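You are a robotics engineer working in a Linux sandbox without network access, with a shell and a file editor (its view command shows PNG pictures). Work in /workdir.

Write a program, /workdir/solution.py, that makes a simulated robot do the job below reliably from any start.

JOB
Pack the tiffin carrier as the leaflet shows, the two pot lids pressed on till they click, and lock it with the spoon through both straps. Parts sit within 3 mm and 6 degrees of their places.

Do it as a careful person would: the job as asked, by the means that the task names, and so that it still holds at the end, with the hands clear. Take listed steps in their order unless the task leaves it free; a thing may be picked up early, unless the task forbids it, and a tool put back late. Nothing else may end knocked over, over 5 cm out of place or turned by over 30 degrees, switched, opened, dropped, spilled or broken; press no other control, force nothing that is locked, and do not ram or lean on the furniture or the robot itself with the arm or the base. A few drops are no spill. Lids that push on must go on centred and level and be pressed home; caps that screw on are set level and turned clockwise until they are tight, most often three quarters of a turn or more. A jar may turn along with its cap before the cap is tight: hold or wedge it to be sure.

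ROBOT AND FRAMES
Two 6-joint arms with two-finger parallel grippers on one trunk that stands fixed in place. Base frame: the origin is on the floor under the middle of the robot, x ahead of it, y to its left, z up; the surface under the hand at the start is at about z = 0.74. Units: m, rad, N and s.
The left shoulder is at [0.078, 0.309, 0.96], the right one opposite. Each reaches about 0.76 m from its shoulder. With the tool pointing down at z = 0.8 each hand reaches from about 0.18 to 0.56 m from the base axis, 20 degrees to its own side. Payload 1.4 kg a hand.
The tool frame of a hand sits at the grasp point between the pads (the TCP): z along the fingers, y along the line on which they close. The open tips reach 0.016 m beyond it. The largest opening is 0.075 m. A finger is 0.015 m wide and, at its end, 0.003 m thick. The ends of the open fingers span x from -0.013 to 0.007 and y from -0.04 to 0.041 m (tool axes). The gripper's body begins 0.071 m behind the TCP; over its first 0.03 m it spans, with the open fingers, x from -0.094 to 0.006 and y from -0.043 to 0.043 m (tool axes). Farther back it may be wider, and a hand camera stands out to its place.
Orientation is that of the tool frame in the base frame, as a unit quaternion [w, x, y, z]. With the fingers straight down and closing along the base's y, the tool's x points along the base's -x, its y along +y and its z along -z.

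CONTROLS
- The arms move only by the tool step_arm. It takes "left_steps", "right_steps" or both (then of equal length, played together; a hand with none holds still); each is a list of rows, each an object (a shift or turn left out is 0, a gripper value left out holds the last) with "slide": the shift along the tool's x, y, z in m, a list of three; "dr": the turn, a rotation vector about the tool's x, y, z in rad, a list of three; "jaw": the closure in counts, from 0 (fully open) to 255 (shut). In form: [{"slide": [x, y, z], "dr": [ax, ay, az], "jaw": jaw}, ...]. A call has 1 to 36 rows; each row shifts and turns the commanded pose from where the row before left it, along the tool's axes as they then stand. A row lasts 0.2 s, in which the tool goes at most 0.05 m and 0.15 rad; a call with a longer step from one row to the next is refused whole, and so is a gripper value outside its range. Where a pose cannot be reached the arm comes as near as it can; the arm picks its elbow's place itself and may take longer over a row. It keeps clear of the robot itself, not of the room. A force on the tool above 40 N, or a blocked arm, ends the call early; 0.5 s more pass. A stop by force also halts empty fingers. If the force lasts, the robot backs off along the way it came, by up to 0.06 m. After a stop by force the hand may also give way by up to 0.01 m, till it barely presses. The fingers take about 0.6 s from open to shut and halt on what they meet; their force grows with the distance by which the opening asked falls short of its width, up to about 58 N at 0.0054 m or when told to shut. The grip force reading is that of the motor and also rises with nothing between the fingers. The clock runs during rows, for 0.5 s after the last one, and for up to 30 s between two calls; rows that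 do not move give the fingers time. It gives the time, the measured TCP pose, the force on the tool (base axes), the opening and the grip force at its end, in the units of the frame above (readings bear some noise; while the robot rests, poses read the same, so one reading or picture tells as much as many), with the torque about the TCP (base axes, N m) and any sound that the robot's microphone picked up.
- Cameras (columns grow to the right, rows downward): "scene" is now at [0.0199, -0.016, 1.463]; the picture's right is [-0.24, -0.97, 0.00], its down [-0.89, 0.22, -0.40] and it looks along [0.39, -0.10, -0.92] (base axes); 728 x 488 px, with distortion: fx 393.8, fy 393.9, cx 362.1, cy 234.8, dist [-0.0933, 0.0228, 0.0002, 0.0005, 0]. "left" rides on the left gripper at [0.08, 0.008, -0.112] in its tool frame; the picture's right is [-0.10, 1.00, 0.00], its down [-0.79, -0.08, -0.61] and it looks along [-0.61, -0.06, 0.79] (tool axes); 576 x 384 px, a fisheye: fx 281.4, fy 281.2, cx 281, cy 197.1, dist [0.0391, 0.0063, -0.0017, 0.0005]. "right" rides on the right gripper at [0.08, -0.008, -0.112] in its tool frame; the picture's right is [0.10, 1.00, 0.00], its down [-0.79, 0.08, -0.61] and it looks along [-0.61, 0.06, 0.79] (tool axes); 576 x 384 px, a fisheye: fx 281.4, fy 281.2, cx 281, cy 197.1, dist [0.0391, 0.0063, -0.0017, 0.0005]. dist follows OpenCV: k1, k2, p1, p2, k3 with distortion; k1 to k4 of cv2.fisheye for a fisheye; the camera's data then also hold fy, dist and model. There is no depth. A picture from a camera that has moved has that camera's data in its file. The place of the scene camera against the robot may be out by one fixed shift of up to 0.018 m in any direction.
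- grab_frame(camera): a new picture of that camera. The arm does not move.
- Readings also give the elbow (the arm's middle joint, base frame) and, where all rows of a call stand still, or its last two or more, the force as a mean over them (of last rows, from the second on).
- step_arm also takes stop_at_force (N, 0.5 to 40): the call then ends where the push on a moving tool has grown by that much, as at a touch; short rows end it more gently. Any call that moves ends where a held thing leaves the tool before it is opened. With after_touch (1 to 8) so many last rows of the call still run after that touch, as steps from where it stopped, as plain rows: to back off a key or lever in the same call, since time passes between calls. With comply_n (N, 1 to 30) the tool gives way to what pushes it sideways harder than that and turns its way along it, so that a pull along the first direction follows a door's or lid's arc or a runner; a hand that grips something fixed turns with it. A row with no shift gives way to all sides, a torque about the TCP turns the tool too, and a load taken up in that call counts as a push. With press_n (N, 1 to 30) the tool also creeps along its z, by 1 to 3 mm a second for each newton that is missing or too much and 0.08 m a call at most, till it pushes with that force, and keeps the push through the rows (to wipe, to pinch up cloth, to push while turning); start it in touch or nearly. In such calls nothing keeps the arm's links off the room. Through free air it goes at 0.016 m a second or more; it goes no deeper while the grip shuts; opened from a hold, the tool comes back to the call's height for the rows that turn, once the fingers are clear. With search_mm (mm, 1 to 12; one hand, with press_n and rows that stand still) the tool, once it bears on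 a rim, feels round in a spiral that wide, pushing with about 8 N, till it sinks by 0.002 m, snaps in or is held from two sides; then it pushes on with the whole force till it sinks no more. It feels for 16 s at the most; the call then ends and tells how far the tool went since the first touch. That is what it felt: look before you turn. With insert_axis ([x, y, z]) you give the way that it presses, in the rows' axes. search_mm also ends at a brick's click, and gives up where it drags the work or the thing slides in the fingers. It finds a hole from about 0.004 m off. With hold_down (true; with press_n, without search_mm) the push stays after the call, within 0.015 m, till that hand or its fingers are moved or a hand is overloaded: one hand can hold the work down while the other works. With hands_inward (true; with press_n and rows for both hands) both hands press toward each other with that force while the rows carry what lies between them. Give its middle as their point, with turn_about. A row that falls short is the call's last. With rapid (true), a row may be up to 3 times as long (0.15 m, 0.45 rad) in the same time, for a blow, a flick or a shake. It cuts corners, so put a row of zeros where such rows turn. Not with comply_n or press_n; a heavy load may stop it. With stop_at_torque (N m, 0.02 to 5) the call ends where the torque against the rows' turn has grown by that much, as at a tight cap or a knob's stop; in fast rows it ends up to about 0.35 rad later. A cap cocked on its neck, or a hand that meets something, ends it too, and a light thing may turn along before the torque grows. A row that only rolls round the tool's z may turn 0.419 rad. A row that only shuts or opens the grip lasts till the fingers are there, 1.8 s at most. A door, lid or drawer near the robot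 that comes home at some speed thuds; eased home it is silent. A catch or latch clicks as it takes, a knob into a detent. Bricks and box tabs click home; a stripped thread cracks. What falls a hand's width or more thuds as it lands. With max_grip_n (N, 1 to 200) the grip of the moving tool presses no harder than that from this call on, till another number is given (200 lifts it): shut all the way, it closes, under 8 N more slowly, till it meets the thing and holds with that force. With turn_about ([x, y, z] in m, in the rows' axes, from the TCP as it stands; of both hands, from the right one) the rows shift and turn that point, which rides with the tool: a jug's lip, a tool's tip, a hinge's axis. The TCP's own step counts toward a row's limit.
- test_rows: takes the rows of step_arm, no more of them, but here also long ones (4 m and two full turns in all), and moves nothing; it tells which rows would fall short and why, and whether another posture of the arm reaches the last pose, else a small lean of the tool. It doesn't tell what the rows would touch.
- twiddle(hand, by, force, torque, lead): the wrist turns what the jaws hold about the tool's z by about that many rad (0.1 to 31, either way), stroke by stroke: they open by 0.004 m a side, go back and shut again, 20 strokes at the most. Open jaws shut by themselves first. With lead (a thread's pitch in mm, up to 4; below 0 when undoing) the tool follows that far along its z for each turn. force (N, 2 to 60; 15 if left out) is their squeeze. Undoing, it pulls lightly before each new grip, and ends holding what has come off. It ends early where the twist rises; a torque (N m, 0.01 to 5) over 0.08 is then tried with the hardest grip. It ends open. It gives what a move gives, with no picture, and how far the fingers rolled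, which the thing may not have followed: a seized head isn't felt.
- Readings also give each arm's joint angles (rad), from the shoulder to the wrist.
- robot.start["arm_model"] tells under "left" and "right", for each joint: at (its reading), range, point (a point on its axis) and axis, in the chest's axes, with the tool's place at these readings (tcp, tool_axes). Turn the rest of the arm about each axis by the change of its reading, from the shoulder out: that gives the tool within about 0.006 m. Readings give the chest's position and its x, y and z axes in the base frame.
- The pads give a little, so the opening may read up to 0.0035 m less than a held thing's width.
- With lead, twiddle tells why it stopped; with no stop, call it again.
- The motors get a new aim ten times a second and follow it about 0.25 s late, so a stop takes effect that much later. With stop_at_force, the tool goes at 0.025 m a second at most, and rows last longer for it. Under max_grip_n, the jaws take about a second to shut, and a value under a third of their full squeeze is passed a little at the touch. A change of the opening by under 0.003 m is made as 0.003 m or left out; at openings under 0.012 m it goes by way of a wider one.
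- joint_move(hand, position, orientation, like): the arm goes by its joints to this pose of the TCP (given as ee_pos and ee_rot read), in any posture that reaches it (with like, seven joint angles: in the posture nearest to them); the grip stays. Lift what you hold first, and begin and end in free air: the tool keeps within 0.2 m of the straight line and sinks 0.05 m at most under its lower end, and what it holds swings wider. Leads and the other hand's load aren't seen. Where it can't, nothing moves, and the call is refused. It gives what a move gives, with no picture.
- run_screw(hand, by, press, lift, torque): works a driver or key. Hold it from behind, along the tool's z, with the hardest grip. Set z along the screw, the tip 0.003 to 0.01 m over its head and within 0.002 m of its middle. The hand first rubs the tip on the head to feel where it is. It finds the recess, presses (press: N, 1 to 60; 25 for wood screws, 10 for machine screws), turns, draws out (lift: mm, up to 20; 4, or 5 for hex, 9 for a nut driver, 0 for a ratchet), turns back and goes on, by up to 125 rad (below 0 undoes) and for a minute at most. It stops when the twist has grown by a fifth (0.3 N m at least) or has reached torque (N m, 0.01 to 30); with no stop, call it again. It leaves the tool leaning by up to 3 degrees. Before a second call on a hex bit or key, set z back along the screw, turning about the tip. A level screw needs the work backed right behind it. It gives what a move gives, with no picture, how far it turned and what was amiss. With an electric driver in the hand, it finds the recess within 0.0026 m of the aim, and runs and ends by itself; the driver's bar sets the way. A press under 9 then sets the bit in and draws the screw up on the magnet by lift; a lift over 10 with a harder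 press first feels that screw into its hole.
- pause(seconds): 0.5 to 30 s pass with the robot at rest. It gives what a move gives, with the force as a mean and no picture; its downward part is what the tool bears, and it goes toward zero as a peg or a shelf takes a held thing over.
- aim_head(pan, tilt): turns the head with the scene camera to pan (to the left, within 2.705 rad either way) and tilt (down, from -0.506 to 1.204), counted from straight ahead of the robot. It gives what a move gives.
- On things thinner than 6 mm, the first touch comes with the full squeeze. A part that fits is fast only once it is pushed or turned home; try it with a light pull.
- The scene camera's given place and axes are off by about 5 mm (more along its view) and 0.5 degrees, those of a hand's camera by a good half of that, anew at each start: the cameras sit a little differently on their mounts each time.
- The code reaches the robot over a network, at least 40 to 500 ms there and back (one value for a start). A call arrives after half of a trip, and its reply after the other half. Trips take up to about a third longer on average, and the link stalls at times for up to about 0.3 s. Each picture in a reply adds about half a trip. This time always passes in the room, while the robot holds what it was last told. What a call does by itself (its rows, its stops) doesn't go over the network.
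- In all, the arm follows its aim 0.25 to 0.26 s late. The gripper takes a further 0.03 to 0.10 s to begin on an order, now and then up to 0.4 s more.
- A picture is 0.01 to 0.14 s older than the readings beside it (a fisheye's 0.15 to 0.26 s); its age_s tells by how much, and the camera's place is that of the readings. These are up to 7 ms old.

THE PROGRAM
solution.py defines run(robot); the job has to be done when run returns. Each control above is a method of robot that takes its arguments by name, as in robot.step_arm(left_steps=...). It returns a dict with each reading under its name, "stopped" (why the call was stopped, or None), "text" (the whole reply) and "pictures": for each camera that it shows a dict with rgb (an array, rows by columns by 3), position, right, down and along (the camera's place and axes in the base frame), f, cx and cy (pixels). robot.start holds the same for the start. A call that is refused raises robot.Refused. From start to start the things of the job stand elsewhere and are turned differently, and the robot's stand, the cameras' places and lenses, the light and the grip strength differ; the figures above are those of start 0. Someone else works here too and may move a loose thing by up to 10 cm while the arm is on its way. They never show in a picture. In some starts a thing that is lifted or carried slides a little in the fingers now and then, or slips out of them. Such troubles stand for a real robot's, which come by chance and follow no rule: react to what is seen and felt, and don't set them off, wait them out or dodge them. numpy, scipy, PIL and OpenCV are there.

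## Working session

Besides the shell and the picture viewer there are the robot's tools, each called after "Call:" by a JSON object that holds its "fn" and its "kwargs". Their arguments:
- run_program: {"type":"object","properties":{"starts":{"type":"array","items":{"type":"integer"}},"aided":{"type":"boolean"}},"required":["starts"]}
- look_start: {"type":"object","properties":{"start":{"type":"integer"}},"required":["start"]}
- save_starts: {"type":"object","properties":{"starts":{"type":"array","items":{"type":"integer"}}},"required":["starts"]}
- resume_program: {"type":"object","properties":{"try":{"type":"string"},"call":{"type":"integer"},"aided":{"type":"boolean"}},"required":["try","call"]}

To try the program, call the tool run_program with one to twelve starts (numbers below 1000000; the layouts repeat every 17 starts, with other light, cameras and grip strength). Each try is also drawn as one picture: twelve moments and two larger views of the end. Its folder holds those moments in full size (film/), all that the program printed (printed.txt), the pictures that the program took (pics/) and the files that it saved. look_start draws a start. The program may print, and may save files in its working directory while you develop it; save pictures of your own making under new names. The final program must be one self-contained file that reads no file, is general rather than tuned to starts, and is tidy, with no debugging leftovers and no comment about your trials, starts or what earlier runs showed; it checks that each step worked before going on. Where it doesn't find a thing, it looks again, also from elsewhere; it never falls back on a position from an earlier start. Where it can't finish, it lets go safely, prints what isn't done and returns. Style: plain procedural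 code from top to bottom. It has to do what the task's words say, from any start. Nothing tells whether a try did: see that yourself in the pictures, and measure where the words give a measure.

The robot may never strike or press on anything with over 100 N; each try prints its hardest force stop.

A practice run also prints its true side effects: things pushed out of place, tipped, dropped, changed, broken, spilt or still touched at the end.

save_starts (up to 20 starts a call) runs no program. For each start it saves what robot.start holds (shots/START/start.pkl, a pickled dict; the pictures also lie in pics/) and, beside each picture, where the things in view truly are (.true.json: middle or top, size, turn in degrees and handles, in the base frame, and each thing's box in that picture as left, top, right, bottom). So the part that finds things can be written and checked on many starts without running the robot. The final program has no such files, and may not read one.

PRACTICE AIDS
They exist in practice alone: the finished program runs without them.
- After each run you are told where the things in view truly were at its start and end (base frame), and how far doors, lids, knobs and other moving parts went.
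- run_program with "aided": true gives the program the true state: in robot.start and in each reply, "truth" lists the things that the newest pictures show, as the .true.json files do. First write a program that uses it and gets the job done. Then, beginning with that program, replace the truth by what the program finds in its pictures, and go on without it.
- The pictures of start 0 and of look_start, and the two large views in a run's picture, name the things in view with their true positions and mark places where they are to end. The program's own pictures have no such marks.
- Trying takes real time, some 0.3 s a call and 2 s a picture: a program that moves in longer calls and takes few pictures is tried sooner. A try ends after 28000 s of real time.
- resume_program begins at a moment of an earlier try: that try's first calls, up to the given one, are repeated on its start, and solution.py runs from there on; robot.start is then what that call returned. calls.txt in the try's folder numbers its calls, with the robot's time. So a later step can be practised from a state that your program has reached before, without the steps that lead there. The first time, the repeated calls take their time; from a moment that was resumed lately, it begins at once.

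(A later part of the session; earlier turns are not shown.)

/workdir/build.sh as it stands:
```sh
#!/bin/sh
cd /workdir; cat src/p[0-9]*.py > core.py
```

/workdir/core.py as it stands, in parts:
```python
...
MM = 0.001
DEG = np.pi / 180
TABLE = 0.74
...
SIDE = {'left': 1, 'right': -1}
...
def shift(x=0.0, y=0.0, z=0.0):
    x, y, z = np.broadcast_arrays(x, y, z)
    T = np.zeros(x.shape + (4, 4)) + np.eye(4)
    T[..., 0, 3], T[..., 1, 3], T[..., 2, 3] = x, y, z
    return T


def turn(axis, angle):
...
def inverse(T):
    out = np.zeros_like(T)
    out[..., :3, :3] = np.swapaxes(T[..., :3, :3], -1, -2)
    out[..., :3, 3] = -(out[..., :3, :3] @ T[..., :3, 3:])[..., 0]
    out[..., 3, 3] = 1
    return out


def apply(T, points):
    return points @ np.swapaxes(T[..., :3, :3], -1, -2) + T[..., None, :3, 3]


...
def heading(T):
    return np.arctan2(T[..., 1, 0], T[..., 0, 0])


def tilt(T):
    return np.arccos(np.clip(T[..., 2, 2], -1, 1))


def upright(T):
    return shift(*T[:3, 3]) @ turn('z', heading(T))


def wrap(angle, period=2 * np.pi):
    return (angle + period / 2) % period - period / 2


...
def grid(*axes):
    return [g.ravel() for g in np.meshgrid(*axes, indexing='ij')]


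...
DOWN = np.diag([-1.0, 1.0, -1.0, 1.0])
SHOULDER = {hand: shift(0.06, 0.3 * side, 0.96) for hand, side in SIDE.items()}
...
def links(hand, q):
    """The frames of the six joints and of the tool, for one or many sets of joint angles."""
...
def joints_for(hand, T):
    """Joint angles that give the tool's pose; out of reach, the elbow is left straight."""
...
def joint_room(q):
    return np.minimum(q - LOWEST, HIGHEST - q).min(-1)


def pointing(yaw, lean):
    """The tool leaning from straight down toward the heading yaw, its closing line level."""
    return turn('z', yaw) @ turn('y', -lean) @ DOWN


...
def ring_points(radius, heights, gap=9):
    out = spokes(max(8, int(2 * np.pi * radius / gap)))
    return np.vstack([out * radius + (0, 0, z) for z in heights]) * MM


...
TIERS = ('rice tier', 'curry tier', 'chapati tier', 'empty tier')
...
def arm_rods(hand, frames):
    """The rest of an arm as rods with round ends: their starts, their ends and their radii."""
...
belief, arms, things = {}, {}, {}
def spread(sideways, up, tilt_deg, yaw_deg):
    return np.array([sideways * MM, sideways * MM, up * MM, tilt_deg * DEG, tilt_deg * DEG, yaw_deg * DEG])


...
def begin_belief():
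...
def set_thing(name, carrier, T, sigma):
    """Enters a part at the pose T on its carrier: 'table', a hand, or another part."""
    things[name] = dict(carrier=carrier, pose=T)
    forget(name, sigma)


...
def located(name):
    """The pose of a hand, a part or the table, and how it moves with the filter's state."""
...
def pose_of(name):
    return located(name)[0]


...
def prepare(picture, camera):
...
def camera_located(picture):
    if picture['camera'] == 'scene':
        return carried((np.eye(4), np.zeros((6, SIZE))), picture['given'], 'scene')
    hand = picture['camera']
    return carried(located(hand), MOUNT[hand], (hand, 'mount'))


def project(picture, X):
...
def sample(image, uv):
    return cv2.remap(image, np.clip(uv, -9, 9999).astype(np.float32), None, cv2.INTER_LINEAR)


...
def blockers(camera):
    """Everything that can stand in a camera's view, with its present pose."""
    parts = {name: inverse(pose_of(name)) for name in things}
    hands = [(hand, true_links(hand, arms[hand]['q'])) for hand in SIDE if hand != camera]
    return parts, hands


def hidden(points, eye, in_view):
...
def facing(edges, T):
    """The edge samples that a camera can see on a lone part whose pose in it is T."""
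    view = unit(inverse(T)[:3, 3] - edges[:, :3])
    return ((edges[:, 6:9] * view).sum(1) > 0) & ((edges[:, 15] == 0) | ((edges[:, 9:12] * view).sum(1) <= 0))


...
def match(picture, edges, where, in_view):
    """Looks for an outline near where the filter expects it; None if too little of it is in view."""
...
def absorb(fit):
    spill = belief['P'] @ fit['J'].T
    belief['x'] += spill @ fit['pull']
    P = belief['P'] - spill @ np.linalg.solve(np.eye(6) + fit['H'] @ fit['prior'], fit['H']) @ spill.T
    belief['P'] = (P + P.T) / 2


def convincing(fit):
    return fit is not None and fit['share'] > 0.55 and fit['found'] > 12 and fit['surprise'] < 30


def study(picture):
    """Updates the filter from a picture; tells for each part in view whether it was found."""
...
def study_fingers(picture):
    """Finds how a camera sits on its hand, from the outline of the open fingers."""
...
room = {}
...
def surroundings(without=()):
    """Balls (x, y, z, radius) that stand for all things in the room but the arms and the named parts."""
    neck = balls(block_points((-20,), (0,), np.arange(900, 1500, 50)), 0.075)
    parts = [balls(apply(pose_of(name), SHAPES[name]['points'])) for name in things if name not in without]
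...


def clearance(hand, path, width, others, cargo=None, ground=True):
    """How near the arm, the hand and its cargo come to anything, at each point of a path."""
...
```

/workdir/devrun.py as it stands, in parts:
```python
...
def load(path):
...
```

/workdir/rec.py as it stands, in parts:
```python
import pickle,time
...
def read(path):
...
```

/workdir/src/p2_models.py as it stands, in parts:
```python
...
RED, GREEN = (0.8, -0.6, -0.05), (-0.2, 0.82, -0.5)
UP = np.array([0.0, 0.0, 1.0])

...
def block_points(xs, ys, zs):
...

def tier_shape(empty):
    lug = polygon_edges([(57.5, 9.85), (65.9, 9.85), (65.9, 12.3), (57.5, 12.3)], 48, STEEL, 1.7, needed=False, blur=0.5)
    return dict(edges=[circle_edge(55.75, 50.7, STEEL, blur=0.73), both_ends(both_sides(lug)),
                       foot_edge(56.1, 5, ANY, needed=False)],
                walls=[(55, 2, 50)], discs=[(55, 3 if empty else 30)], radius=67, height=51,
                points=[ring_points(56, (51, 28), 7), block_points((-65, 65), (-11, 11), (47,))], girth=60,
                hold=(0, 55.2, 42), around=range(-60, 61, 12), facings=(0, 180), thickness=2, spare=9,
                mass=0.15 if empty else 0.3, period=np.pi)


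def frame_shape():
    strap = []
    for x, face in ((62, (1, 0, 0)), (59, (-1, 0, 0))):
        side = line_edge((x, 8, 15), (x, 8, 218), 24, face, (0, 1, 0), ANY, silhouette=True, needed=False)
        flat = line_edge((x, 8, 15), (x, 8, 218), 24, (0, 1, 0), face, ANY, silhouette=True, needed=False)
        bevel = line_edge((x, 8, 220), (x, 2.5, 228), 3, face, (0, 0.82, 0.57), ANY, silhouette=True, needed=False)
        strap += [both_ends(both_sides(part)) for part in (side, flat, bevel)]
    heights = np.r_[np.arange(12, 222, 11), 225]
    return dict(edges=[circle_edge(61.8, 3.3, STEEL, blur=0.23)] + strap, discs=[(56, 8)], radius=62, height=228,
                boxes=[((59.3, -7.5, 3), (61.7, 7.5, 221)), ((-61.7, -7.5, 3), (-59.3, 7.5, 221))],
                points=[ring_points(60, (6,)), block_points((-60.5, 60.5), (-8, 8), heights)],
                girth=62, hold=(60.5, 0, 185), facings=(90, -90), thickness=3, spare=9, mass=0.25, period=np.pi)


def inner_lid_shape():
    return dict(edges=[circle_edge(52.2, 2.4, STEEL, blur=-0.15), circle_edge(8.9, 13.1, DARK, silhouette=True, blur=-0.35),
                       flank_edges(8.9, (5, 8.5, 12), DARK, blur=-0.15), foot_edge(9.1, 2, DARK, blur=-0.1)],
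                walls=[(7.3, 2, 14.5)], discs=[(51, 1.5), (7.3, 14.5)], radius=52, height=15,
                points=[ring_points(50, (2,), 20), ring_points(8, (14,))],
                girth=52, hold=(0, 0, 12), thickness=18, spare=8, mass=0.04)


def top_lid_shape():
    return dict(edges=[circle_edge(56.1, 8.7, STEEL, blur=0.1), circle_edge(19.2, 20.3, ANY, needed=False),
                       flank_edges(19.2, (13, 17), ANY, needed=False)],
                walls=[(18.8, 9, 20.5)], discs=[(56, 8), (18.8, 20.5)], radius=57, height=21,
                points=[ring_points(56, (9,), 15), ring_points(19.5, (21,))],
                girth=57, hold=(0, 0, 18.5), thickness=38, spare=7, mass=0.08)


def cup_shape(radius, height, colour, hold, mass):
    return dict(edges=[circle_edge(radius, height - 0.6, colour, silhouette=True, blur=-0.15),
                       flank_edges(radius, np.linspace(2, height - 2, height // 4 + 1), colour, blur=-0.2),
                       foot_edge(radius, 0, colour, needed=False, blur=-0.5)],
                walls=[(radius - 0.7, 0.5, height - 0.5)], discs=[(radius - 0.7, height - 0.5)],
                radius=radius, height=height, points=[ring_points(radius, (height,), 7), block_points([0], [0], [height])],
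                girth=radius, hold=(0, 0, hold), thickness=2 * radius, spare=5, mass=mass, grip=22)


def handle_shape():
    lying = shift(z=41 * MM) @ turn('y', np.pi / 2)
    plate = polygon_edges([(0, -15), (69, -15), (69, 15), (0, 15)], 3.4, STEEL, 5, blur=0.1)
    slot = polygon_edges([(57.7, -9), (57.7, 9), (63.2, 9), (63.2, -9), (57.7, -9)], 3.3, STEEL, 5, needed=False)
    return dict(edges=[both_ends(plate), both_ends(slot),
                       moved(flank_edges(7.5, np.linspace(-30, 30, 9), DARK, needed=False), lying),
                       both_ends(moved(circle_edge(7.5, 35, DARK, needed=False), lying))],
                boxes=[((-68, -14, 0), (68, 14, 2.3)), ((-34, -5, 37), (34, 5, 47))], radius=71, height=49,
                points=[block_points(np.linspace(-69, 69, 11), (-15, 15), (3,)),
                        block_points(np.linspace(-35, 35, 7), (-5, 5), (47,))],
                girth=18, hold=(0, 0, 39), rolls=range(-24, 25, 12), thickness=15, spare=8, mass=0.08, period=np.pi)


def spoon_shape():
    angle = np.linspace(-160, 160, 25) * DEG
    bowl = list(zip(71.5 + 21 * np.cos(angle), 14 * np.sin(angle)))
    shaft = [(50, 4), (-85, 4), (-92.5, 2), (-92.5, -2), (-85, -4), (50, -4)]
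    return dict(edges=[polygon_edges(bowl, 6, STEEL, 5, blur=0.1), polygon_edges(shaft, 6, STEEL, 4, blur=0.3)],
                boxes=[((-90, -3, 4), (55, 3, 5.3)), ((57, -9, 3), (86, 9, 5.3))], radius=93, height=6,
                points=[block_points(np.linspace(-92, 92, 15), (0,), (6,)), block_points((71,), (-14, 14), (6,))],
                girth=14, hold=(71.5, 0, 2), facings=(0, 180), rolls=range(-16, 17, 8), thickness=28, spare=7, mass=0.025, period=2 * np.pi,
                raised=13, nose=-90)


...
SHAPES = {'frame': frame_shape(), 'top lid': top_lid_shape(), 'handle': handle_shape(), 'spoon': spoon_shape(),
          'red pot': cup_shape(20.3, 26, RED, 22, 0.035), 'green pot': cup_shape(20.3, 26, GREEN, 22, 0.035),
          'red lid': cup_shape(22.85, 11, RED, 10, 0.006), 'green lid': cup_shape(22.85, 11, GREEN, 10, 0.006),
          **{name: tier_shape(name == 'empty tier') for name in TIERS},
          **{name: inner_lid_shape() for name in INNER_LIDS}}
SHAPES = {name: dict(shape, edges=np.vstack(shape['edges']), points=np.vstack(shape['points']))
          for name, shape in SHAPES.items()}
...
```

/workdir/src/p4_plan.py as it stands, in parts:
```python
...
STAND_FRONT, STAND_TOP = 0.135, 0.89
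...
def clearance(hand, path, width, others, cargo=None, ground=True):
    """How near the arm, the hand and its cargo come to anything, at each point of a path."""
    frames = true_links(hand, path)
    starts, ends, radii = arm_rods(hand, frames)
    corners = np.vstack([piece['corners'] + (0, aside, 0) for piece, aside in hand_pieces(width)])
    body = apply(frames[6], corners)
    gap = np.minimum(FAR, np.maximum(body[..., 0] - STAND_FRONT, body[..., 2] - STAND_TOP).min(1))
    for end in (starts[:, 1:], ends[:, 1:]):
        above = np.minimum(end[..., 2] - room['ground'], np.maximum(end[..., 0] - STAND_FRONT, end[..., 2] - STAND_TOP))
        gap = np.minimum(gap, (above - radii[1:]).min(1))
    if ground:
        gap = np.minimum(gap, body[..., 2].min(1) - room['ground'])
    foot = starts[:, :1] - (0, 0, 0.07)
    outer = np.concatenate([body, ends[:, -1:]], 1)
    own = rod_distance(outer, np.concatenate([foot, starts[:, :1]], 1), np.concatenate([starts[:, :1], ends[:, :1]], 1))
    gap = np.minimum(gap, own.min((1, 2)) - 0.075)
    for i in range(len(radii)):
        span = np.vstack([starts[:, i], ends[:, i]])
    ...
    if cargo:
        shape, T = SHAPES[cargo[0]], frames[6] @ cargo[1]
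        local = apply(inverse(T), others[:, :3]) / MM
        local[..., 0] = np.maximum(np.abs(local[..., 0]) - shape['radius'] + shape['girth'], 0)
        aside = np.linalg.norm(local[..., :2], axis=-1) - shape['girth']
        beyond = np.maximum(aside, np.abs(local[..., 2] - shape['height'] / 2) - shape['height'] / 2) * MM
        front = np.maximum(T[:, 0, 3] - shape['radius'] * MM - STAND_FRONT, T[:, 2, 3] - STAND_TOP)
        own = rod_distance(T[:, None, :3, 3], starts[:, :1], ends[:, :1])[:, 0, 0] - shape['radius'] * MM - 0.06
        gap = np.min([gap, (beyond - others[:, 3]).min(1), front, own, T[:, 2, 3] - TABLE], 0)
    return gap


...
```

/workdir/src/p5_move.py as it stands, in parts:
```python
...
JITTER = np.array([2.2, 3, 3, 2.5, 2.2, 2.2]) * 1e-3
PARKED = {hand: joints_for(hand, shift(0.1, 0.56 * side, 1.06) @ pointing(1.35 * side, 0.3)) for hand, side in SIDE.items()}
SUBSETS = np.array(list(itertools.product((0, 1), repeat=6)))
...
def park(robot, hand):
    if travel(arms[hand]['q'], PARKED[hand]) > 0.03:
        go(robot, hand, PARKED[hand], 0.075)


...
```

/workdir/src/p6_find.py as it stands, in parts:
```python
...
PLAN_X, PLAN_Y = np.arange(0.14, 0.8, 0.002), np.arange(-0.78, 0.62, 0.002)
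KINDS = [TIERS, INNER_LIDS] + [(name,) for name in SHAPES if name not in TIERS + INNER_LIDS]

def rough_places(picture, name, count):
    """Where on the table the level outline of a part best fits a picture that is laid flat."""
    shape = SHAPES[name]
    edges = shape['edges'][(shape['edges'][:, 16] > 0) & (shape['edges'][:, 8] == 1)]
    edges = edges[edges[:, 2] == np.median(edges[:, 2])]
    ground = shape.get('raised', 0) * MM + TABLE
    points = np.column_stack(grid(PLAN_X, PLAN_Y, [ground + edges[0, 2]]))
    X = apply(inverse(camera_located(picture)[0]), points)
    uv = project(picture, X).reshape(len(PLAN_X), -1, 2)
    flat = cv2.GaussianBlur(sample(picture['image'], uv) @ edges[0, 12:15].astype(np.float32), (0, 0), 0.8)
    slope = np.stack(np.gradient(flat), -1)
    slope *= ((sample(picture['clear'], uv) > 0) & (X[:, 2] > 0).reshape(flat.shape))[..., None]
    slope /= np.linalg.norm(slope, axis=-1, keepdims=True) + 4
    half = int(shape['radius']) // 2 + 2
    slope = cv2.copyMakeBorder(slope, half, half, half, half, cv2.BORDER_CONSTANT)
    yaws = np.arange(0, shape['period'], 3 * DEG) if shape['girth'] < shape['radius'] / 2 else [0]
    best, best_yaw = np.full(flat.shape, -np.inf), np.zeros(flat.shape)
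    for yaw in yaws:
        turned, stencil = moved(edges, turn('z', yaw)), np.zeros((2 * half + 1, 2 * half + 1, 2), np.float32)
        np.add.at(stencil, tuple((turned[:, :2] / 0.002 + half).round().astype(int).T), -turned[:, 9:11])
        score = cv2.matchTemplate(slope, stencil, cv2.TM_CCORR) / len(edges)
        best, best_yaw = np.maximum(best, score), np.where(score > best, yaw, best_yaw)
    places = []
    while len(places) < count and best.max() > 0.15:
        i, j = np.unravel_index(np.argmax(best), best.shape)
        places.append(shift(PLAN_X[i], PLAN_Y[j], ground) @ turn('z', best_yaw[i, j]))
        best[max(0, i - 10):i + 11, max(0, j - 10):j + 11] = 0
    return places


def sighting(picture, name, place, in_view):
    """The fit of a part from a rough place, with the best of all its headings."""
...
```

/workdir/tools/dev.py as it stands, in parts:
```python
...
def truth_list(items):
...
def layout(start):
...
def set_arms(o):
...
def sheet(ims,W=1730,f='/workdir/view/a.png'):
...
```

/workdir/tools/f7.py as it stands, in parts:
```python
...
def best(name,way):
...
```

View /workdir/view/a.png

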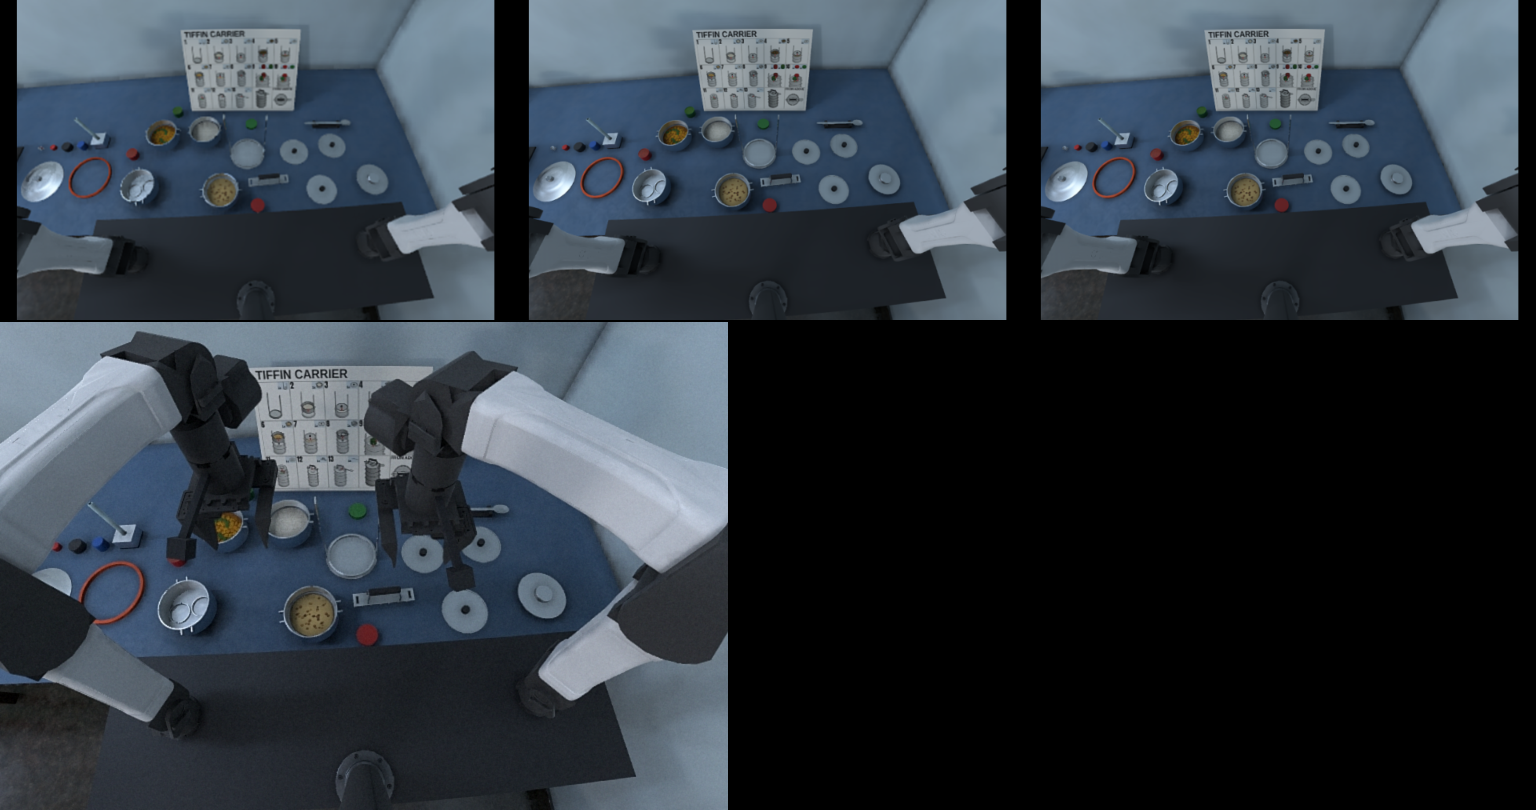

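```bash
cd /workdir/tools && cat >> dev.py <<'E'
room.update(ground=TABLE,wall=-2,clutter=np.zeros((0,4)))
E
python - <<'E'
from dev import *
ims=[]
for s in range(51):
    st=pickle.load(open(f'/workdir/shots/{s}/start.pkl','rb')); begin_belief(); arms.clear(); set_arms(st)
    p=prepare(st['pictures']['scene'],'scene')
    xs,ys=np.arange(0.1,1.0,0.004),np.arange(-1.0,0.8,0.004)
    X=apply(inverse(camera_located(p)[0]),np.column_stack(grid(xs,ys,[TABLE])))
    fl=sample(p['image'],project(p,X).reshape(len(xs),-1,2))
    rb=fl[...,0]/(fl[...,2]+1); ref=np.percentile(rb[(fl[...,2]>20)&(xs[:,None]>0.2)&(xs[:,None]<0.6)&(abs(ys)<0.5)],25)
    m=(abs(rb/ref-1)<0.2)&(fl[...,2]>25)
    r=ys[np.argmax(m.sum(0)>8)]; f=xs[::-1][np.argmax(m.sum(1)[::-1]>15)]
    if s<17: ims.append([])
    ims[s%17].append((round(float(r),2),round(float(f),2)))
for s,i in enumerate(ims): print(s,i)
h='right'; best=[]
for r in np.arange(0.12,0.28,0.01):
  for z in np.arange(1.02,1.2,0.02):
    for lean in np.arange(-0.2,1.0,0.1):
        T=SHOULDER[h]@turn('z',-1.4)@shift(r,0,z-0.96)@pointing(0,lean); q=joints_for(h,T)
        fr=links(h,q); a,b,rad=arm_rods(h,fr); ext=min((a[:,1]-rad).min(),(b[:,1]-rad).min(),T[1,3]-0.03)
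        c=clearance(h,q[None],0.075,np.array([[0,0,5,0.]]))[0]
        if joint_room(q)>0.15 and c>0.025: best.append((round(ext,3),round(r,2),round(z,2),round(lean,1),round(c,3),q.round(2)))
for b in sorted(best,key=lambda b:-b[0])[:400:40]: print(*b)
print([b for b in sorted(best,key=lambda b:-b[0]) if b[2]==1.04][:3])
E
```

```text
0 [(-0.74, 0.85), (-0.74, 0.84), (-0.71, 0.84)]
1 [(-0.64, 0.74), (-0.65, 0.74), (-0.65, 0.85)]
2 [(-0.69, 0.78), (-0.62, 0.86), (-0.67, 0.8)]
3 [(-0.63, 0.9), (-0.64, 0.92), (-0.64, 0.91)]
4 [(-0.7, 0.89), (-0.68, 0.9), (-0.7, 0.9)]
5 [(-0.77, 0.97), (-0.76, 0.95), (-0.67, 0.97)]
6 [(-0.64, 0.86), (-0.64, 0.78), (-0.64, 0.78)]
7 [(-0.75, 0.9), (-0.73, 0.9), (-0.75, 0.91)]
8 [(-0.73, 0.83), (-0.72, 0.86), (-0.75, 0.84)]
9 [(-0.79, 0.86), (-0.78, 0.83), (-0.8, 0.84)]
10 [(-0.64, 0.84), (-0.65, 0.84), (-0.65, 0.84)]
11 [(-0.73, 0.86), (-0.76, 0.86), (-0.73, 0.84)]
12 [(-0.78, 0.84), (-0.81, 0.83), (-0.79, 0.86)]
13 [(-0.74, 0.9), (-0.73, 0.9), (-0.67, 0.88)]
14 [(-0.64, 0.84), (-0.65, 0.86), (-0.64, 0.84)]
15 [(-0.72, 0.84), (-0.75, 0.84), (-0.73, 0.84)]
16 [(-0.8, 0.86), (-0.78, 0.89), (-0.78, 0.87)]
-0.448 0.12 1.12 0.9 0.033 [-1.4  -0.98  1.9   1.32  1.57 -0.  ]
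-0.498 0.17 1.1 0.7 0.041 [-1.4  -0.71  1.87  1.28  1.57 -0.  ]
-0.517 0.19 1.1 0.9 0.044 [-1.4  -0.84  2.03  1.05  1.57  0.  ]
-0.537 0.2 1.1 0.6 0.052 [-1.4  -0.53  1.77  1.29  1.57 -0.  ]
-0.547 0.22 1.1 0.7 0.06 [-1.4  -0.55  1.83  1.16  1.57 -0.  ]
-0.557 0.23 1.12 0.8 0.06 [-1.4  -0.57  1.81  1.11  1.57 -0.  ]
-0.567 0.24 1.14 0.7 0.06 [-1.4  -0.41  1.58  1.27  1.57 -0.  ]
-0.576 0.25 1.12 0.8 0.06 [-1.4  -0.51  1.79  1.07  1.57 -0.  ]
-0.586 0.26 1.1 0.7 0.06 [-1.4  -0.42  1.77  1.09  1.57 -0.  ]
-0.596 0.27 1.06 0.8 0.06 [-1.4  -0.53  2.06  0.82  1.57 -0.  ]
[(np.float64(-0.527), np.float64(0.19), np.float64(1.04), np.float64(0.6), np.float64(0.025), array([-1.4 , -0.66,  2.09,  1.12,  1.57, -0.  ])), (np.float64(-0.537), np.float64(0.2), np.float64(1.04), np.float64(0.6), np.float64(0.03), array([-1.4 , -0.63,  2.08,  1.09,  1.57, -0.  ])), (np.float64(-0.537), np.float64(0.21), np.float64(1.04), np.float64(0.7), np.float64(0.03), array([-1.4 , -0.69,  2.14,  0.99,  1.57, -0.  ]))]
```

```bash
cd /workdir/tools && python - <<'E'
from dev import *
h='right'
for q in ([-1.45,-0.35,1.72,1.25,1.57,0],[-1.45,-0.4,1.78,1.25,1.57,0],[-1.45,-0.3,1.7,1.3,1.57,0]):
    q=np.array(q); fr=links(h,q); a,b,rad=arm_rods(h,fr); print(fr[6][:3,3],tilt(fr[6]@DOWN),min((a[:,1]-rad).min(),(b[:,1]-rad).min()),clearance(h,q[None],0.075,np.array([[0,0,5,0.]])))
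# colours in tiers
out={n:[] for n in TIERS}
for s in range(51):
    st=pickle.load(open(f'/workdir/shots/{s}/start.pkl','rb')); begin_belief(); arms.clear(); set_arms(st)
    for n,T in truth_list(layout(s)).items(): set_thing(n,'table',T,spread(1,0.2,0.1,1))
    for cam in ('scene','left'):
        p=prepare(st['pictures'][cam],cam); v=study(p); eye=camera_located(p)[0]; iv=blockers(cam); row={}
        uv=project(p,apply(inverse(eye),np.column_stack(grid(np.arange(0.2,0.6,0.01),np.arange(-0.5,0.5,0.01),[TABLE])))); c=sample(p['image'],uv[None])[0][sample(p['clear'],uv[None])[0]>0]
        ref=np.percentile(c[:,0]/(c[:,2]+1),25)
        for n in TIERS:
            if n in v and v[n]['good']:
                P=apply(pose_of(n),np.vstack([ring_points(r_,(30,),5) for r_ in (8,16,24,32)])); P=P[~hidden(P+(0,0,0.003),eye[:3,3],iv)]
                if len(P)<40: continue
                uv=project(p,apply(inverse(eye),P)); ok=sample(p['clear'],uv[None])[0]>0
                if ok.sum()<40: continue
                c=sample(p['image'],uv[None])[0][ok]; row[n]=np.median(c[:,0]/(c[:,2]+1)); out[n].append((row[n],row[n]/ref,c[:,1].std()/c[:,1].mean(),cam=='scene'))
        if 'rice tier' in row and 'empty tier' in row: print(s,cam[0],round(row['rice tier']/row['empty tier'],2),end='; ')
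for n in TIERS:
    A=np.array(out[n]); print('\n',n,len(A),*[np.percentile(A[:,i],[0,10,50,90,100]) for i in range(3)])
E
```

```text
Traceback (most recent call last):
  File "<stdin>", line 4, in <module>
  File "/workdir/core.py", line 906, in clearance
    frames = true_links(hand, path)
  File "/workdir/core.py", line 485, in true_links
    base = base_error(hand)
  File "/workdir/core.py", line 460, in base_error
    return SHOULDER[hand] @ to_pose(belief['x'][AT[hand, 'base']]) @ inverse(SHOULDER[hand])
                                    ~~~~~~^^^^^
KeyError: 'x'
```

```bash
cd /workdir/tools && cat > c1.py <<'E'
from dev import *
h='right'; begin_belief(); set_arms(pickle.load(open(f'/workdir/shots/0/start.pkl','rb')))
for q in ([-1.45,-0.35,1.72,1.25,1.57,0],[-1.45,-0.4,1.78,1.25,1.57,0],[-1.45,-0.3,1.7,1.3,1.57,0]):
    q=np.array(q); fr=links(h,q); a,b,rad=arm_rods(h,fr); print(fr[6][:3,3],tilt(fr[6]@DOWN),min((a[:,1]-rad).min(),(b[:,1]-rad).min()),clearance(h,q[None],0.075,np.array([[0,0,5,0.]])))
# colours in tiers
out={n:[] for n in TIERS}
for s in range(51):
    st=pickle.load(open(f'/workdir/shots/{s}/start.pkl','rb')); begin_belief(); arms.clear(); set_arms(st)
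    for n,T in truth_list(layout(s)).items(): set_thing(n,'table',T,spread(1,0.2,0.1,1))
    for cam in ('scene','left'):
        p=prepare(st['pictures'][cam],cam); v=study(p); eye=camera_located(p)[0]; iv=blockers(cam); row={}
        uv=project(p,apply(inverse(eye),np.column_stack(grid(np.arange(0.2,0.6,0.01),np.arange(-0.5,0.5,0.01),[TABLE])))); c=sample(p['image'],uv[None])[0][sample(p['clear'],uv[None])[0]>0]
        ref=np.percentile(c[:,0]/(c[:,2]+1),25)
        for n in TIERS:
            if n in v and v[n]['good']:
                P=apply(pose_of(n),np.vstack([ring_points(r_,(30,),5) for r_ in (8,16,24,32)])); P=P[~hidden(P+(0,0,0.003),eye[:3,3],iv)]
                if len(P)<40: continue
                uv=project(p,apply(inverse(eye),P)); ok=sample(p['clear'],uv[None])[0]>0
                if ok.sum()<40: continue
                c=sample(p['image'],uv[None])[0][ok]; row[n]=np.median(c[:,0]/(c[:,2]+1)); out[n].append((row[n],row[n]/ref,c[:,1].std()/c[:,1].mean(),cam=='scene'))
        if 'rice tier' in row and 'empty tier' in row: print(s,cam[0],round(row['rice tier']/row['empty tier'],2),end='; ')
for n in TIERS:
    A=np.array(out[n]); print('\n',n,len(A),*[np.percentile(A[:,i],[0,10,50,90,100]) for i in range(3)])
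E
python c1.py
```

```text
[ 0.09 -0.54  1.09] 0.521593205320885 -0.592568014391348 [0.06]
[ 0.09 -0.52  1.08] 0.5115932183188546 -0.5811281723925327 [0.06]
[ 0.09 -0.53  1.08] 0.44159332430993087 -0.6053821406052051 [0.06]
0 s 1.21; 0 l 1.21; 1 s 1.2; 1 l 1.19; 2 l 1.13; 3 s 1.2; 3 l 1.17; 4 s 1.19; 4 l 1.19; 5 s 1.19; 5 l 1.18; 6 l 1.2; 7 s 1.2; 7 l 1.18; 8 s 1.19; 9 l 1.19; 10 s 1.21; 10 l 1.19; 11 l 1.13; 12 l 1.2; 13 s 1.2; 13 l 1.21; 14 s 1.2; 14 l 1.17; 15 l 1.21; 16 s 1.22; 16 l 1.18; 17 l 1.16; 18 s 1.19; 18 l 1.16; 19 s 1.18; 19 l 1.15; 20 s 1.2; 21 s 1.17; 21 l 1.2; 22 s 1.19; 23 l 1.21; 24 s 1.19; 24 l 1.18; 25 s 1.21; 25 l 1.21; 26 l 1.21; 27 s 1.21; 27 l 0.93; 28 l 1.17; 29 l 1.2; 30 s 1.18; 30 l 1.19; 31 s 1.18; 32 s 1.2; 32 l 1.2; 33 s 1.21; 33 l 1.18; 34 s 1.2; 34 l 1.18; 35 s 1.16; 35 l 1.1; 36 l 1.18; 37 l 1.15; 38 s 1.18; 38 l 1.2; 39 s 1.2; 40 l 1.15; 41 s 1.19; 41 l 1.2; 42 s 1.19; 42 l 1.2; 43 l 1.22; 44 l 1.09; 45 l 1.19; 46 l 1.15; 47 l 1.2; 48 s 1.22; 48 l 1.21; 49 s 1.2; 49 l 1.18; 50 s 1.23; 50 l 1.21; 
 rice tier 78 [0.82 0.87 0.94 1.   1.03] [1.77 1.81 1.86 1.91 1.94] [0.07 0.08 0.09 0.11 0.14]

 curry tier 34 [1.46 3.32 3.67 4.04 4.43] [3.02 6.77 7.31 7.86 8.1 ] [0.13 0.14 0.17 0.2  0.25]

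 chapati tier 100 [1.37 1.47 1.58 1.7  2.03] [2.7  3.05 3.13 3.24 3.35] [0.09 0.12 0.15 0.18 0.45]

 empty tier 101 [0.67 0.73 0.79 0.84 0.99] [1.48 1.52 1.56 1.62 1.9 ] [0.08 0.14 0.18 0.24 0.29]
```

```bash
cd /workdir && python - <<'E'
s=open('src/p2_models.py').read()
s=s.replace('''def tier_shape(empty):
''','''def disc_points(radii, z):
    return np.vstack([ring_points(radius, (z,), 6) for radius in radii])


def tier_shape(hue, empty=False):
''')
s=s.replace("mass=0.15 if empty else 0.3, period=np.pi)","mass=0.15 if empty else 0.3, period=np.pi, patch=disc_points((8, 16, 24, 32), 30), hue=hue)")
s=s.replace("spare=9, mass=0.25, period=np.pi)","spare=9, mass=0.25, period=np.pi,\n                patch=disc_points((20, 40), 3))")
s=s.replace("spare=8, mass=0.04)","spare=8, mass=0.04, patch=disc_points((30, 42), 2))")
s=s.replace("spare=7, mass=0.08)","spare=7, mass=0.08, patch=disc_points((35, 45), 9))")
s=s.replace("def cup_shape(radius, height, colour, hold, mass):","def cup_shape(radius, height, colour, hue, hold, mass):")
s=s.replace("mass=mass, grip=22)","mass=mass, grip=22,\n                patch=disc_points((6, 12), height), hue=hue)")
s=s.replace("spare=8, mass=0.08, period=np.pi)","spare=8, mass=0.08, period=np.pi,\n                patch=block_points((-52, -48, -44, 44, 48, 52), (-10, -5, 0, 5, 10), (3,)))")
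s=s.replace("raised=13, nose=-90)","raised=13, nose=-90, patch=block_points(range(60, 85, 4), (-6, -3, 0, 3, 6), (6,)))")
s=s.replace("RED, 22, 0.035","RED, (1, 1), 22, 0.035").replace("GREEN, 22, 0.035","GREEN, (1, 1), 22, 0.035").replace("RED, 10, 0.006","RED, (1, 1), 10, 0.006").replace("GREEN, 10, 0.006","GREEN, (1, 1), 10, 0.006")
s=s.replace("tier_shape(name == 'empty tier')","tier_shape((1, 1), name == 'empty tier')")
open('src/p2_models.py','w').write(s)
s=open('src/p5_move.py').read()
s=s.replace("PARKED = {hand: joints_for(hand, shift(0.1, 0.56 * side, 1.06) @ pointing(1.35 * side, 0.3)) for hand, side in SIDE.items()}","PARKED = np.array([-1.45, -0.38, 1.76, 1.25, 1.57, 0])").replace("PARKED[hand]","PARKED")
open('src/p5_move.py','w').write(s)
s=open('src/p4_plan.py').read()
s=s.replace("""        above = np.minimum(end[..., 2] - room['ground'], np.maximum(end[..., 0] - STAND_FRONT, end[..., 2] - STAND_TOP))
""","""        above = np.min([end[..., 2] - room['ground'], end[..., 1] - room['wall'],
                        np.maximum(end[..., 0] - STAND_FRONT, end[..., 2] - STAND_TOP)], 0)
""")
s=s.replace("""    for end in (starts[:, 1:], ends[:, 1:]):""","""    gap = np.minimum(gap, body[..., 1].min(1) - room['wall'])
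    for end in (starts[:, 1:], ends[:, 1:]):""")
s=s.replace("front, own, T[:, 2, 3] - TABLE], 0)","front, own, T[:, 2, 3] - TABLE,\n                      T[:, 1, 3] - shape['radius'] * MM - room['wall']], 0)")
open('src/p4_plan.py','w').write(s)
s=open('src/p6_find.py').read()
s=s.replace('''def rough_places(''','''def pixels(picture, points):
    """Where points of the room lie in a picture, and which of them it shows."""
    X = apply(inverse(camera_located(picture)[0]), points)
    uv = project(picture, X).reshape(-1, points.shape[-2], 2)
    return uv, (sample(picture['clear'], uv) > 0) & (X[..., 2] > 0)


def hues(picture):
    """For each pixel, the logarithms of red and green over blue and of blue, against those of the table."""
    logs = np.log(picture['image'] + 2)
    logs[..., :2] -= logs[..., 2:]
    uv, shown = pixels(picture, block_points(range(200, 600, 10), range(-500, 500, 10), (1000 * TABLE,)))
    tones = sample(logs, uv)[shown]
    blue = tones[:, 0] < np.percentile(tones[:, 0], 50)
    return logs - np.median(tones[blue], 0)


def hue_of(picture, name, T):
    uv, shown = pixels(picture, apply(T, SHAPES[name]['patch']))
    shown &= sample(picture['image'], uv).max(-1) < 245
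    return np.median(sample(picture['hues'], uv)[shown], 0) if shown.mean() > 0.5 else None


def rough_places(''',1)
open('src/p6_find.py','w').write(s)
E
./build.sh; cd tools; cat >> dev.py <<'E'
def survey_pictures(run):
    L=read(glob.glob(f'/workdir/runs/{run}*')[0]+'/log.pkl')
    for n,k,o in L:
        if n!='grab_frame' or 'left_joint angles' in o: set_arms(o)
        if n=='grab_frame': yield prepare(o['pictures'][k['camera']],k['camera'])
E
cat > c2.py <<'E'
from dev import *
out={n:[] for n in SHAPES}
def take(p):
    v=study(p); p['hues']=hues(p)
    for n,f in v.items():
        if f['good'] and len(f['edges'])>0.8*facing(SHAPES[n]['edges'],f['pose']).sum():
            h=hue_of(p,n,pose_of(n))
            if h is not None: out[n].append(np.r_[h,f['found']/len(f['edges'])])
def init(s):
    begin_belief(); arms.clear(); st=pickle.load(open(f'/workdir/shots/{s}/start.pkl','rb')); set_arms(st)
    for n,T in truth_list(layout(s)).items(): set_thing(n,'table',T,spread(1,0.2,0.1,1))
    return st
for s in range(0,51,2):
    st=init(s)
    for cam in ('scene','left','right'): take(prepare(st['pictures'][cam],cam))
for s in (19,21,23,28,32):
    init(s)
    for p in survey_pictures(f'014_start{s}'): take(p)
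for n in SHAPES:
    A=np.array(out[n]); print(n.ljust(12),len(A),*[np.percentile(A[:,i],[0,5,50,95,100]) for i in range(4)])
E
python c2.py
```

```text
frame        74 [0.37 0.37 0.4  0.43 0.43] [0.18 0.19 0.2  0.21 0.21] [0.25 0.28 0.42 0.59 0.81] [0.42 0.63 0.78 0.89 0.92]
top lid      49 [0.34 0.35 0.38 0.4  0.4 ] [0.18 0.18 0.19 0.2  0.21] [0.27 0.31 0.36 0.44 0.47] [0.83 0.88 0.95 0.99 1.  ]
handle       95 [0.37 0.37 0.4  0.42 0.5 ] [0.17 0.18 0.19 0.21 0.23] [0.05 0.09 0.29 0.54 0.65] [0.7  0.77 0.89 0.99 1.  ]
spoon        55 [0.3  0.35 0.37 0.4  0.4 ] [0.16 0.17 0.19 0.2  0.21] [0.19 0.22 0.29 0.36 0.38] [0.94 0.96 1.   1.   1.  ]
red pot      69 [0.91 1.   1.47 1.65 1.7 ] [0.18 0.22 0.38 0.46 0.48] [-0.96 -0.92 -0.68 -0.33 -0.2 ] [0.58 0.76 0.93 1.   1.  ]
green pot    62 [0.52 0.6  0.71 0.83 0.89] [0.51 0.66 0.84 0.99 1.05] [-0.83 -0.79 -0.56 -0.23 -0.15] [0.44 0.48 0.7  0.88 0.98]
red lid      72 [0.97 1.02 1.66 1.85 1.92] [0.16 0.18 0.23 0.28 0.29] [-1.1  -0.99 -0.86 -0.19 -0.12] [0.54 0.65 0.91 1.   1.  ]
green lid    77 [0.19 0.32 0.35 0.39 0.41] [0.3  0.45 0.74 0.81 0.85] [-0.71 -0.68 -0.54 -0.11  0.05] [0.45 0.56 0.86 1.   1.  ]
rice tier    71 [0.43 0.5  0.58 0.61 0.62] [0.21 0.25 0.3  0.31 0.31] [0.08 0.18 0.4  0.49 0.52] [0.58 0.65 0.82 0.91 0.92]
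curry tier   51 [0.43 0.86 1.9  2.07 2.13] [0.21 0.48 1.33 1.43 1.52] [-1.49 -1.35 -1.25 -0.33 -0.11] [0.51 0.64 0.85 0.94 0.95]
chapati tier 85 [0.96 1.03 1.1  1.13 1.17] [0.56 0.6  0.66 0.68 0.7 ] [-0.37 -0.34 -0.17 -0.07 -0.05] [0.74 0.83 0.91 0.98 0.99]
empty tier   71 [0.36 0.38 0.42 0.45 0.49] [0.17 0.18 0.2  0.21 0.23] [-0.    0.14  0.43  0.84  1.04] [0.57 0.82 0.93 0.98 0.98]
inner lid 1  79 [0.36 0.37 0.39 0.41 0.42] [0.17 0.19 0.2  0.21 0.22] [0.33 0.35 0.43 0.67 0.95] [0.9  0.99 1.   1.   1.  ]
inner lid 2  69 [0.36 0.37 0.39 0.4  0.41] [0.18 0.19 0.2  0.2  0.21] [0.25 0.33 0.4  0.54 0.58] [0.97 1.   1.   1.   1.  ]
inner lid 3  57 [0.35 0.37 0.4  0.47 0.47] [0.18 0.19 0.2  0.23 0.24] [0.17 0.29 0.36 0.47 0.51] [0.73 0.97 1.   1.   1.  ]
```

```bash
cd /workdir && python - <<'E'
s=open('src/p2_models.py').read()
s=s.replace("""          'red pot': cup_shape(20.3, 26, RED, (1, 1), 22, 0.035), 'green pot': cup_shape(20.3, 26, GREEN, (1, 1), 22, 0.035),
          'red lid': cup_shape(22.85, 11, RED, (1, 1), 10, 0.006), 'green lid': cup_shape(22.85, 11, GREEN, (1, 1), 10, 0.006),
          **{name: tier_shape((1, 1), name == 'empty tier') for name in TIERS},
""","""          'red pot': cup_shape(20.3, 26, RED, (1.42, 0.38), 22, 0.035),
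          'green pot': cup_shape(20.3, 26, GREEN, (0.71, 0.84), 22, 0.035),
          'red lid': cup_shape(22.85, 11, RED, (1.52, 0.23), 10, 0.006),
          'green lid': cup_shape(22.85, 11, GREEN, (0.35, 0.72), 10, 0.006),
          'rice tier': tier_shape((0.58, 0.3)), 'curry tier': tier_shape((1.9, 1.33)),
          'chapati tier': tier_shape((1.1, 0.66)), 'empty tier': tier_shape(STEEL_HUE, empty=True),
""")
s=s.replace("UP = np.array","STEEL_HUE = (0.4, 0.19)\nUP = np.array",1)
open('src/p2_models.py','w').write(s)
s=open('src/p6_find.py').read()
a=s.index('def hues(picture)'); b=s.index('def rough_places')
s=s[:a]+'''def add_hues(picture):
    """Notes for each pixel the logarithms of red and green over blue, less the table's, and if it shows the table."""
    logs = np.log(picture['image'] + 2)
    logs[..., :2] -= logs[..., 2:]
    uv, shown = pixels(picture, block_points(range(200, 600, 10), range(-500, 500, 10), (1000 * TABLE,)))
    tones = sample(logs, uv)[shown]
    logs -= np.median(tones[tones[:, 0] <= np.median(tones[:, 0])], 0)
    picture['hues'] = logs[..., :2].copy()
    picture['table'] = (np.abs(logs - (0.02, 0.01, -0.2)) < (0.15, 0.09, 0.65)).all(-1).astype(np.uint8)


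def merit(picture, name, fit):
    """How well a fit bears out that the part stands there on the table: outline, colour and surroundings."""
    if not fit['found']:
        return 0
    shape, T = SHAPES[name], camera_located(picture)[0] @ fit['pose']
    uv, shown = pixels(picture, apply(T, shape['patch']))
    shown &= sample(picture['image'], uv).max(-1) < 245
    hue = np.array(shape.get('hue', STEEL_HUE))
    off = np.median(sample(picture['hues'], uv)[shown], 0) - hue if shown.mean() > 0.5 else 0.2 * hue
    uv, shown = pixels(picture, apply(T, ring_points(shape['radius'] + 14, (-shape.get('raised', 0),))))
    bare = sample(picture['table'], uv)[shown].sum() / (shown.sum() + 1)
    return fit['found'] / (len(fit['edges']) + 4) - 1.5 * (off @ off) / (hue @ hue) - 1.5 * max(0, 0.45 - bare)


'''+s[b:]
s=s.replace("""    points = np.column_stack(grid(PLAN_X, PLAN_Y, [ground + edges[0, 2]]))
    X = apply(inverse(camera_located(picture)[0]), points)
    uv = project(picture, X).reshape(len(PLAN_X), -1, 2)
""","""    uv, shown = pixels(picture, plan_view(PLAN_X, PLAN_Y, ground + edges[0, 2]))
""").replace("""    slope *= ((sample(picture['clear'], uv) > 0) & (X[:, 2] > 0).reshape(flat.shape))[..., None]
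""","""    slope *= shown[..., None]
""")
s=s.replace('''def pixels(''','''def plan_view(xs, ys, z):
    return np.stack(np.meshgrid(xs, ys, [z], indexing='ij'), -1)[:, :, 0]


def pixels(''')
s=s.rstrip()+'''


def overlap(name, T, other, place):
    """Whether two parts would stand on each other."""
    spines = [apply(pose, block_points(np.linspace(-1, 1, 9) * (SHAPES[part]['radius'] - SHAPES[part]['girth']), [0], [0]))
              for part, pose in ((name, T), (other, place))]
    return cdist(spines[0][:, :2], spines[1][:, :2]).min() < 0.75 * (SHAPES[name]['girth'] + SHAPES[other]['girth']) * MM


def search(picture, verdict, names):
    """Looks all over the table for the named parts, and enters each where it fits better than it did."""
    in_view = blockers(picture['camera'])
    in_view = ({name: back for name, back in in_view[0].items() if name not in names}, in_view[1])
    taken = {name: pose_of(name) for name in in_view[0] if things[name]['carrier'] == 'table'}
    offers = [(merit(picture, name, verdict[name]) + 0.08, name, pose_of(name), None) for name in names if name in verdict]
    offers += [(0, name, pose_of(name), None) for name in names if name in things and name not in verdict]
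    for kind in KINDS:
        sought = [name for name in kind if name in names]
        for place in rough_places(picture, kind[0], len(kind) + 4) if sought else ():
            if not any(overlap(kind[0], place, *other) for other in taken.items()):
                fit = sighting(picture, kind[0], place, in_view)
                if fit['found'] and len(fit['edges']) > 0.7 * facing(SHAPES[kind[0]]['edges'], fit['pose']).sum():
                    offers += [(merit(picture, name, fit), name, fit['place'], fit) for name in sought]
    note_offers(offers)
    for worth, name, place, fit in sorted(offers, key=lambda offer: -offer[0]):
        if name in taken or (fit and worth < 0.55) or any(overlap(name, place, *other) for other in taken.items()):
            continue
        taken[name] = place
        if fit:
            enter(picture, name, place)
    for name in set(names) - set(taken):
        things.pop(name, None)


def enter(picture, name, place):
    """Takes a part into the filter at the place where a picture shows it."""
    T = upright(inverse(pose_of('table')) @ place)
    T[2, 3] = SHAPES[name].get('raised', 0) * MM
    set_thing(name, 'table', T, spread(15, 0.2, 0.1, 4 if 'period' in SHAPES[name] else 0.01))
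    fit = match(picture, SHAPES[name]['edges'], located(name), blockers(picture['camera']))
    if convincing(fit):
        absorb(fit)


def note_offers(offers):
    pass
'''
open('src/p6_find.py','w').write(s)
E
./build.sh; cd tools; cat > c3.py <<'E'
from dev import *
def report(tr):
    out=[]
    for n in SHAPES:
        if n not in things: out.append(f'{n}:MISSING'); continue
        T=pose_of(n); c=[k for k in tr if k[:9]==n[:9]]; k=min(c,key=lambda k:np.linalg.norm(T[:2,3]-tr[k][:2,3]))
        d=np.linalg.norm(T[:2,3]-tr[k][:2,3]); dy=wrap(heading(T)-heading(tr[k]),SHAPES[n].get('period',1e-9))/DEG
        if d>0.025 or abs(dy)>4: out.append(f'{n}:{d*1e3:.0f}mm,{dy:.0f}deg')
    return out
for s in eval(sys.argv[1]):
    begin_belief(); arms.clear(); tr=truth_list(layout(s)); pics=[]; ims=[]
    def no(offers):
        global bad
        bad=[]
        for w,n,T,f in offers:
            d=min(np.linalg.norm(T[:2,3]-tr[k][:2,3]) for k in tr if k[:9]==n[:9])
            if f and d>0.03 and w>0.5 and not any(np.linalg.norm(T[:2,3]-v[:2,3])<0.04 for v in tr.values()): bad.append(f'{n}@{T[0,3]:.2f},{T[1,3]:.2f}:{w:.2f}')
    C.note_offers=no; en=enter
    def en2(p,n,T): ent.append(n[:3]+n[-1]); en(p,n,T)
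    C.enter=en2
    for p in survey_pictures(f'0*_start{s}' if len(sys.argv)<3 else f'{sys.argv[2]}_start{s}'):
        t0=time.time(); ent=[]
        if p['camera']!='scene': study_fingers(p)
        v=study(p); add_hues(p); search(p,v,[n for n in SHAPES if n not in things or n in v])
        print(s,p['camera'],f'{time.time()-t0:.1f}s','bad',[n for n in v if not v[n]['good']],'new',*ent,'|',*report(tr),'| false',*bad)
        im=p['rgb'][:,:,::-1].copy(); im[(p['table']>0)]//=4; im[p['clear']==0]=(60,0,60); ims.append(cv2.resize(im,(576,384)))
    sheet(ims,1740)
E
python c3.py "(19,21)" 014 & python c3.py "(23,28,32)" 014 > /tmp/o2; wait; cat /tmp/o2
```

```text
23 scene 5.1s bad [] new spon inn1 inn2 inn3 hane topd empr curr char ricr gred redt frae redd gret | | false
23 left 5.1s bad [] new | | false spoon@0.59,0.59:0.70 spoon@0.56,0.59:0.56
23 left 1.4s bad [] new | | false
23 left 3.6s bad [] new | | false
23 left 4.9s bad [] new | | false
23 right 5.2s bad ['green pot'] new | | false spoon@0.50,-0.32:0.65 spoon@0.69,-0.30:0.55
23 right 3.5s bad [] new | | false
23 right 3.4s bad [] new | | false
23 right 5.0s bad [] new | | false
28 scene 5.5s bad [] new inn1 spon inn2 inn3 topd empr frae redd char curr redt hane gred ricr | green pot:MISSING | false spoon@0.55,0.52:0.63
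28 left 5.4s bad [] new | green pot:MISSING | false spoon@0.60,0.46:0.53
28 left 1.1s bad [] new gret | | false
28 left 3.4s bad [] new | | false spoon@0.54,0.53:0.64 spoon@0.56,0.56:0.57
28 left 2.7s bad [] new | | false
28 right 5.1s bad [] new | | false
28 right 4.9s bad [] new | | false
28 right 3.6s bad [] new | | false
28 right 2.7s bad [] new | | false
32 scene 5.4s bad [] new inn1 spon inn2 empr redt topd inn3 gred redd char curr hane ricr frae gret | | false spoon@0.55,0.52:0.69
32 left 5.2s bad [] new | | false spoon@0.60,0.46:0.52 spoon@0.58,0.46:0.60
32 left 1.3s bad [] new | | false
32 left 3.7s bad [] new | | false spoon@0.54,0.53:0.61
32 left 5.1s bad [] new | | false
32 right 5.5s bad [] new | | false
32 right 3.6s bad [] new | | false
32 right 3.6s bad [] new | | false
32 right 4.8s bad [] new | | false spoon@0.69,0.12:0.51 spoon@0.65,0.10:0.53Traceback (most recent call last):
  File "/workdir/tools/c3.py", line 24, in <module>
    v=study(p); add_hues(p); search(p,v,[n for n in SHAPES if n not in things or n in v])
                             ~~~~~~^^^^^^^^^^^^^^^^^^^^^^^^^^^^^^^^^^^^^^^^^^^^^^^^^^^^^^
  File "/workdir/core.py", line 1410, in search
    note_offers(offers)
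    ~~~~~~~~~~~^^^^^^^^
  File "/workdir/tools/c3.py", line 16, in no
    d=min(np.linalg.norm(T[:2,3]-tr[k][:2,3]) for k in tr if k[:9]==n[:9])
ValueError: min() iterable argument is empty
```

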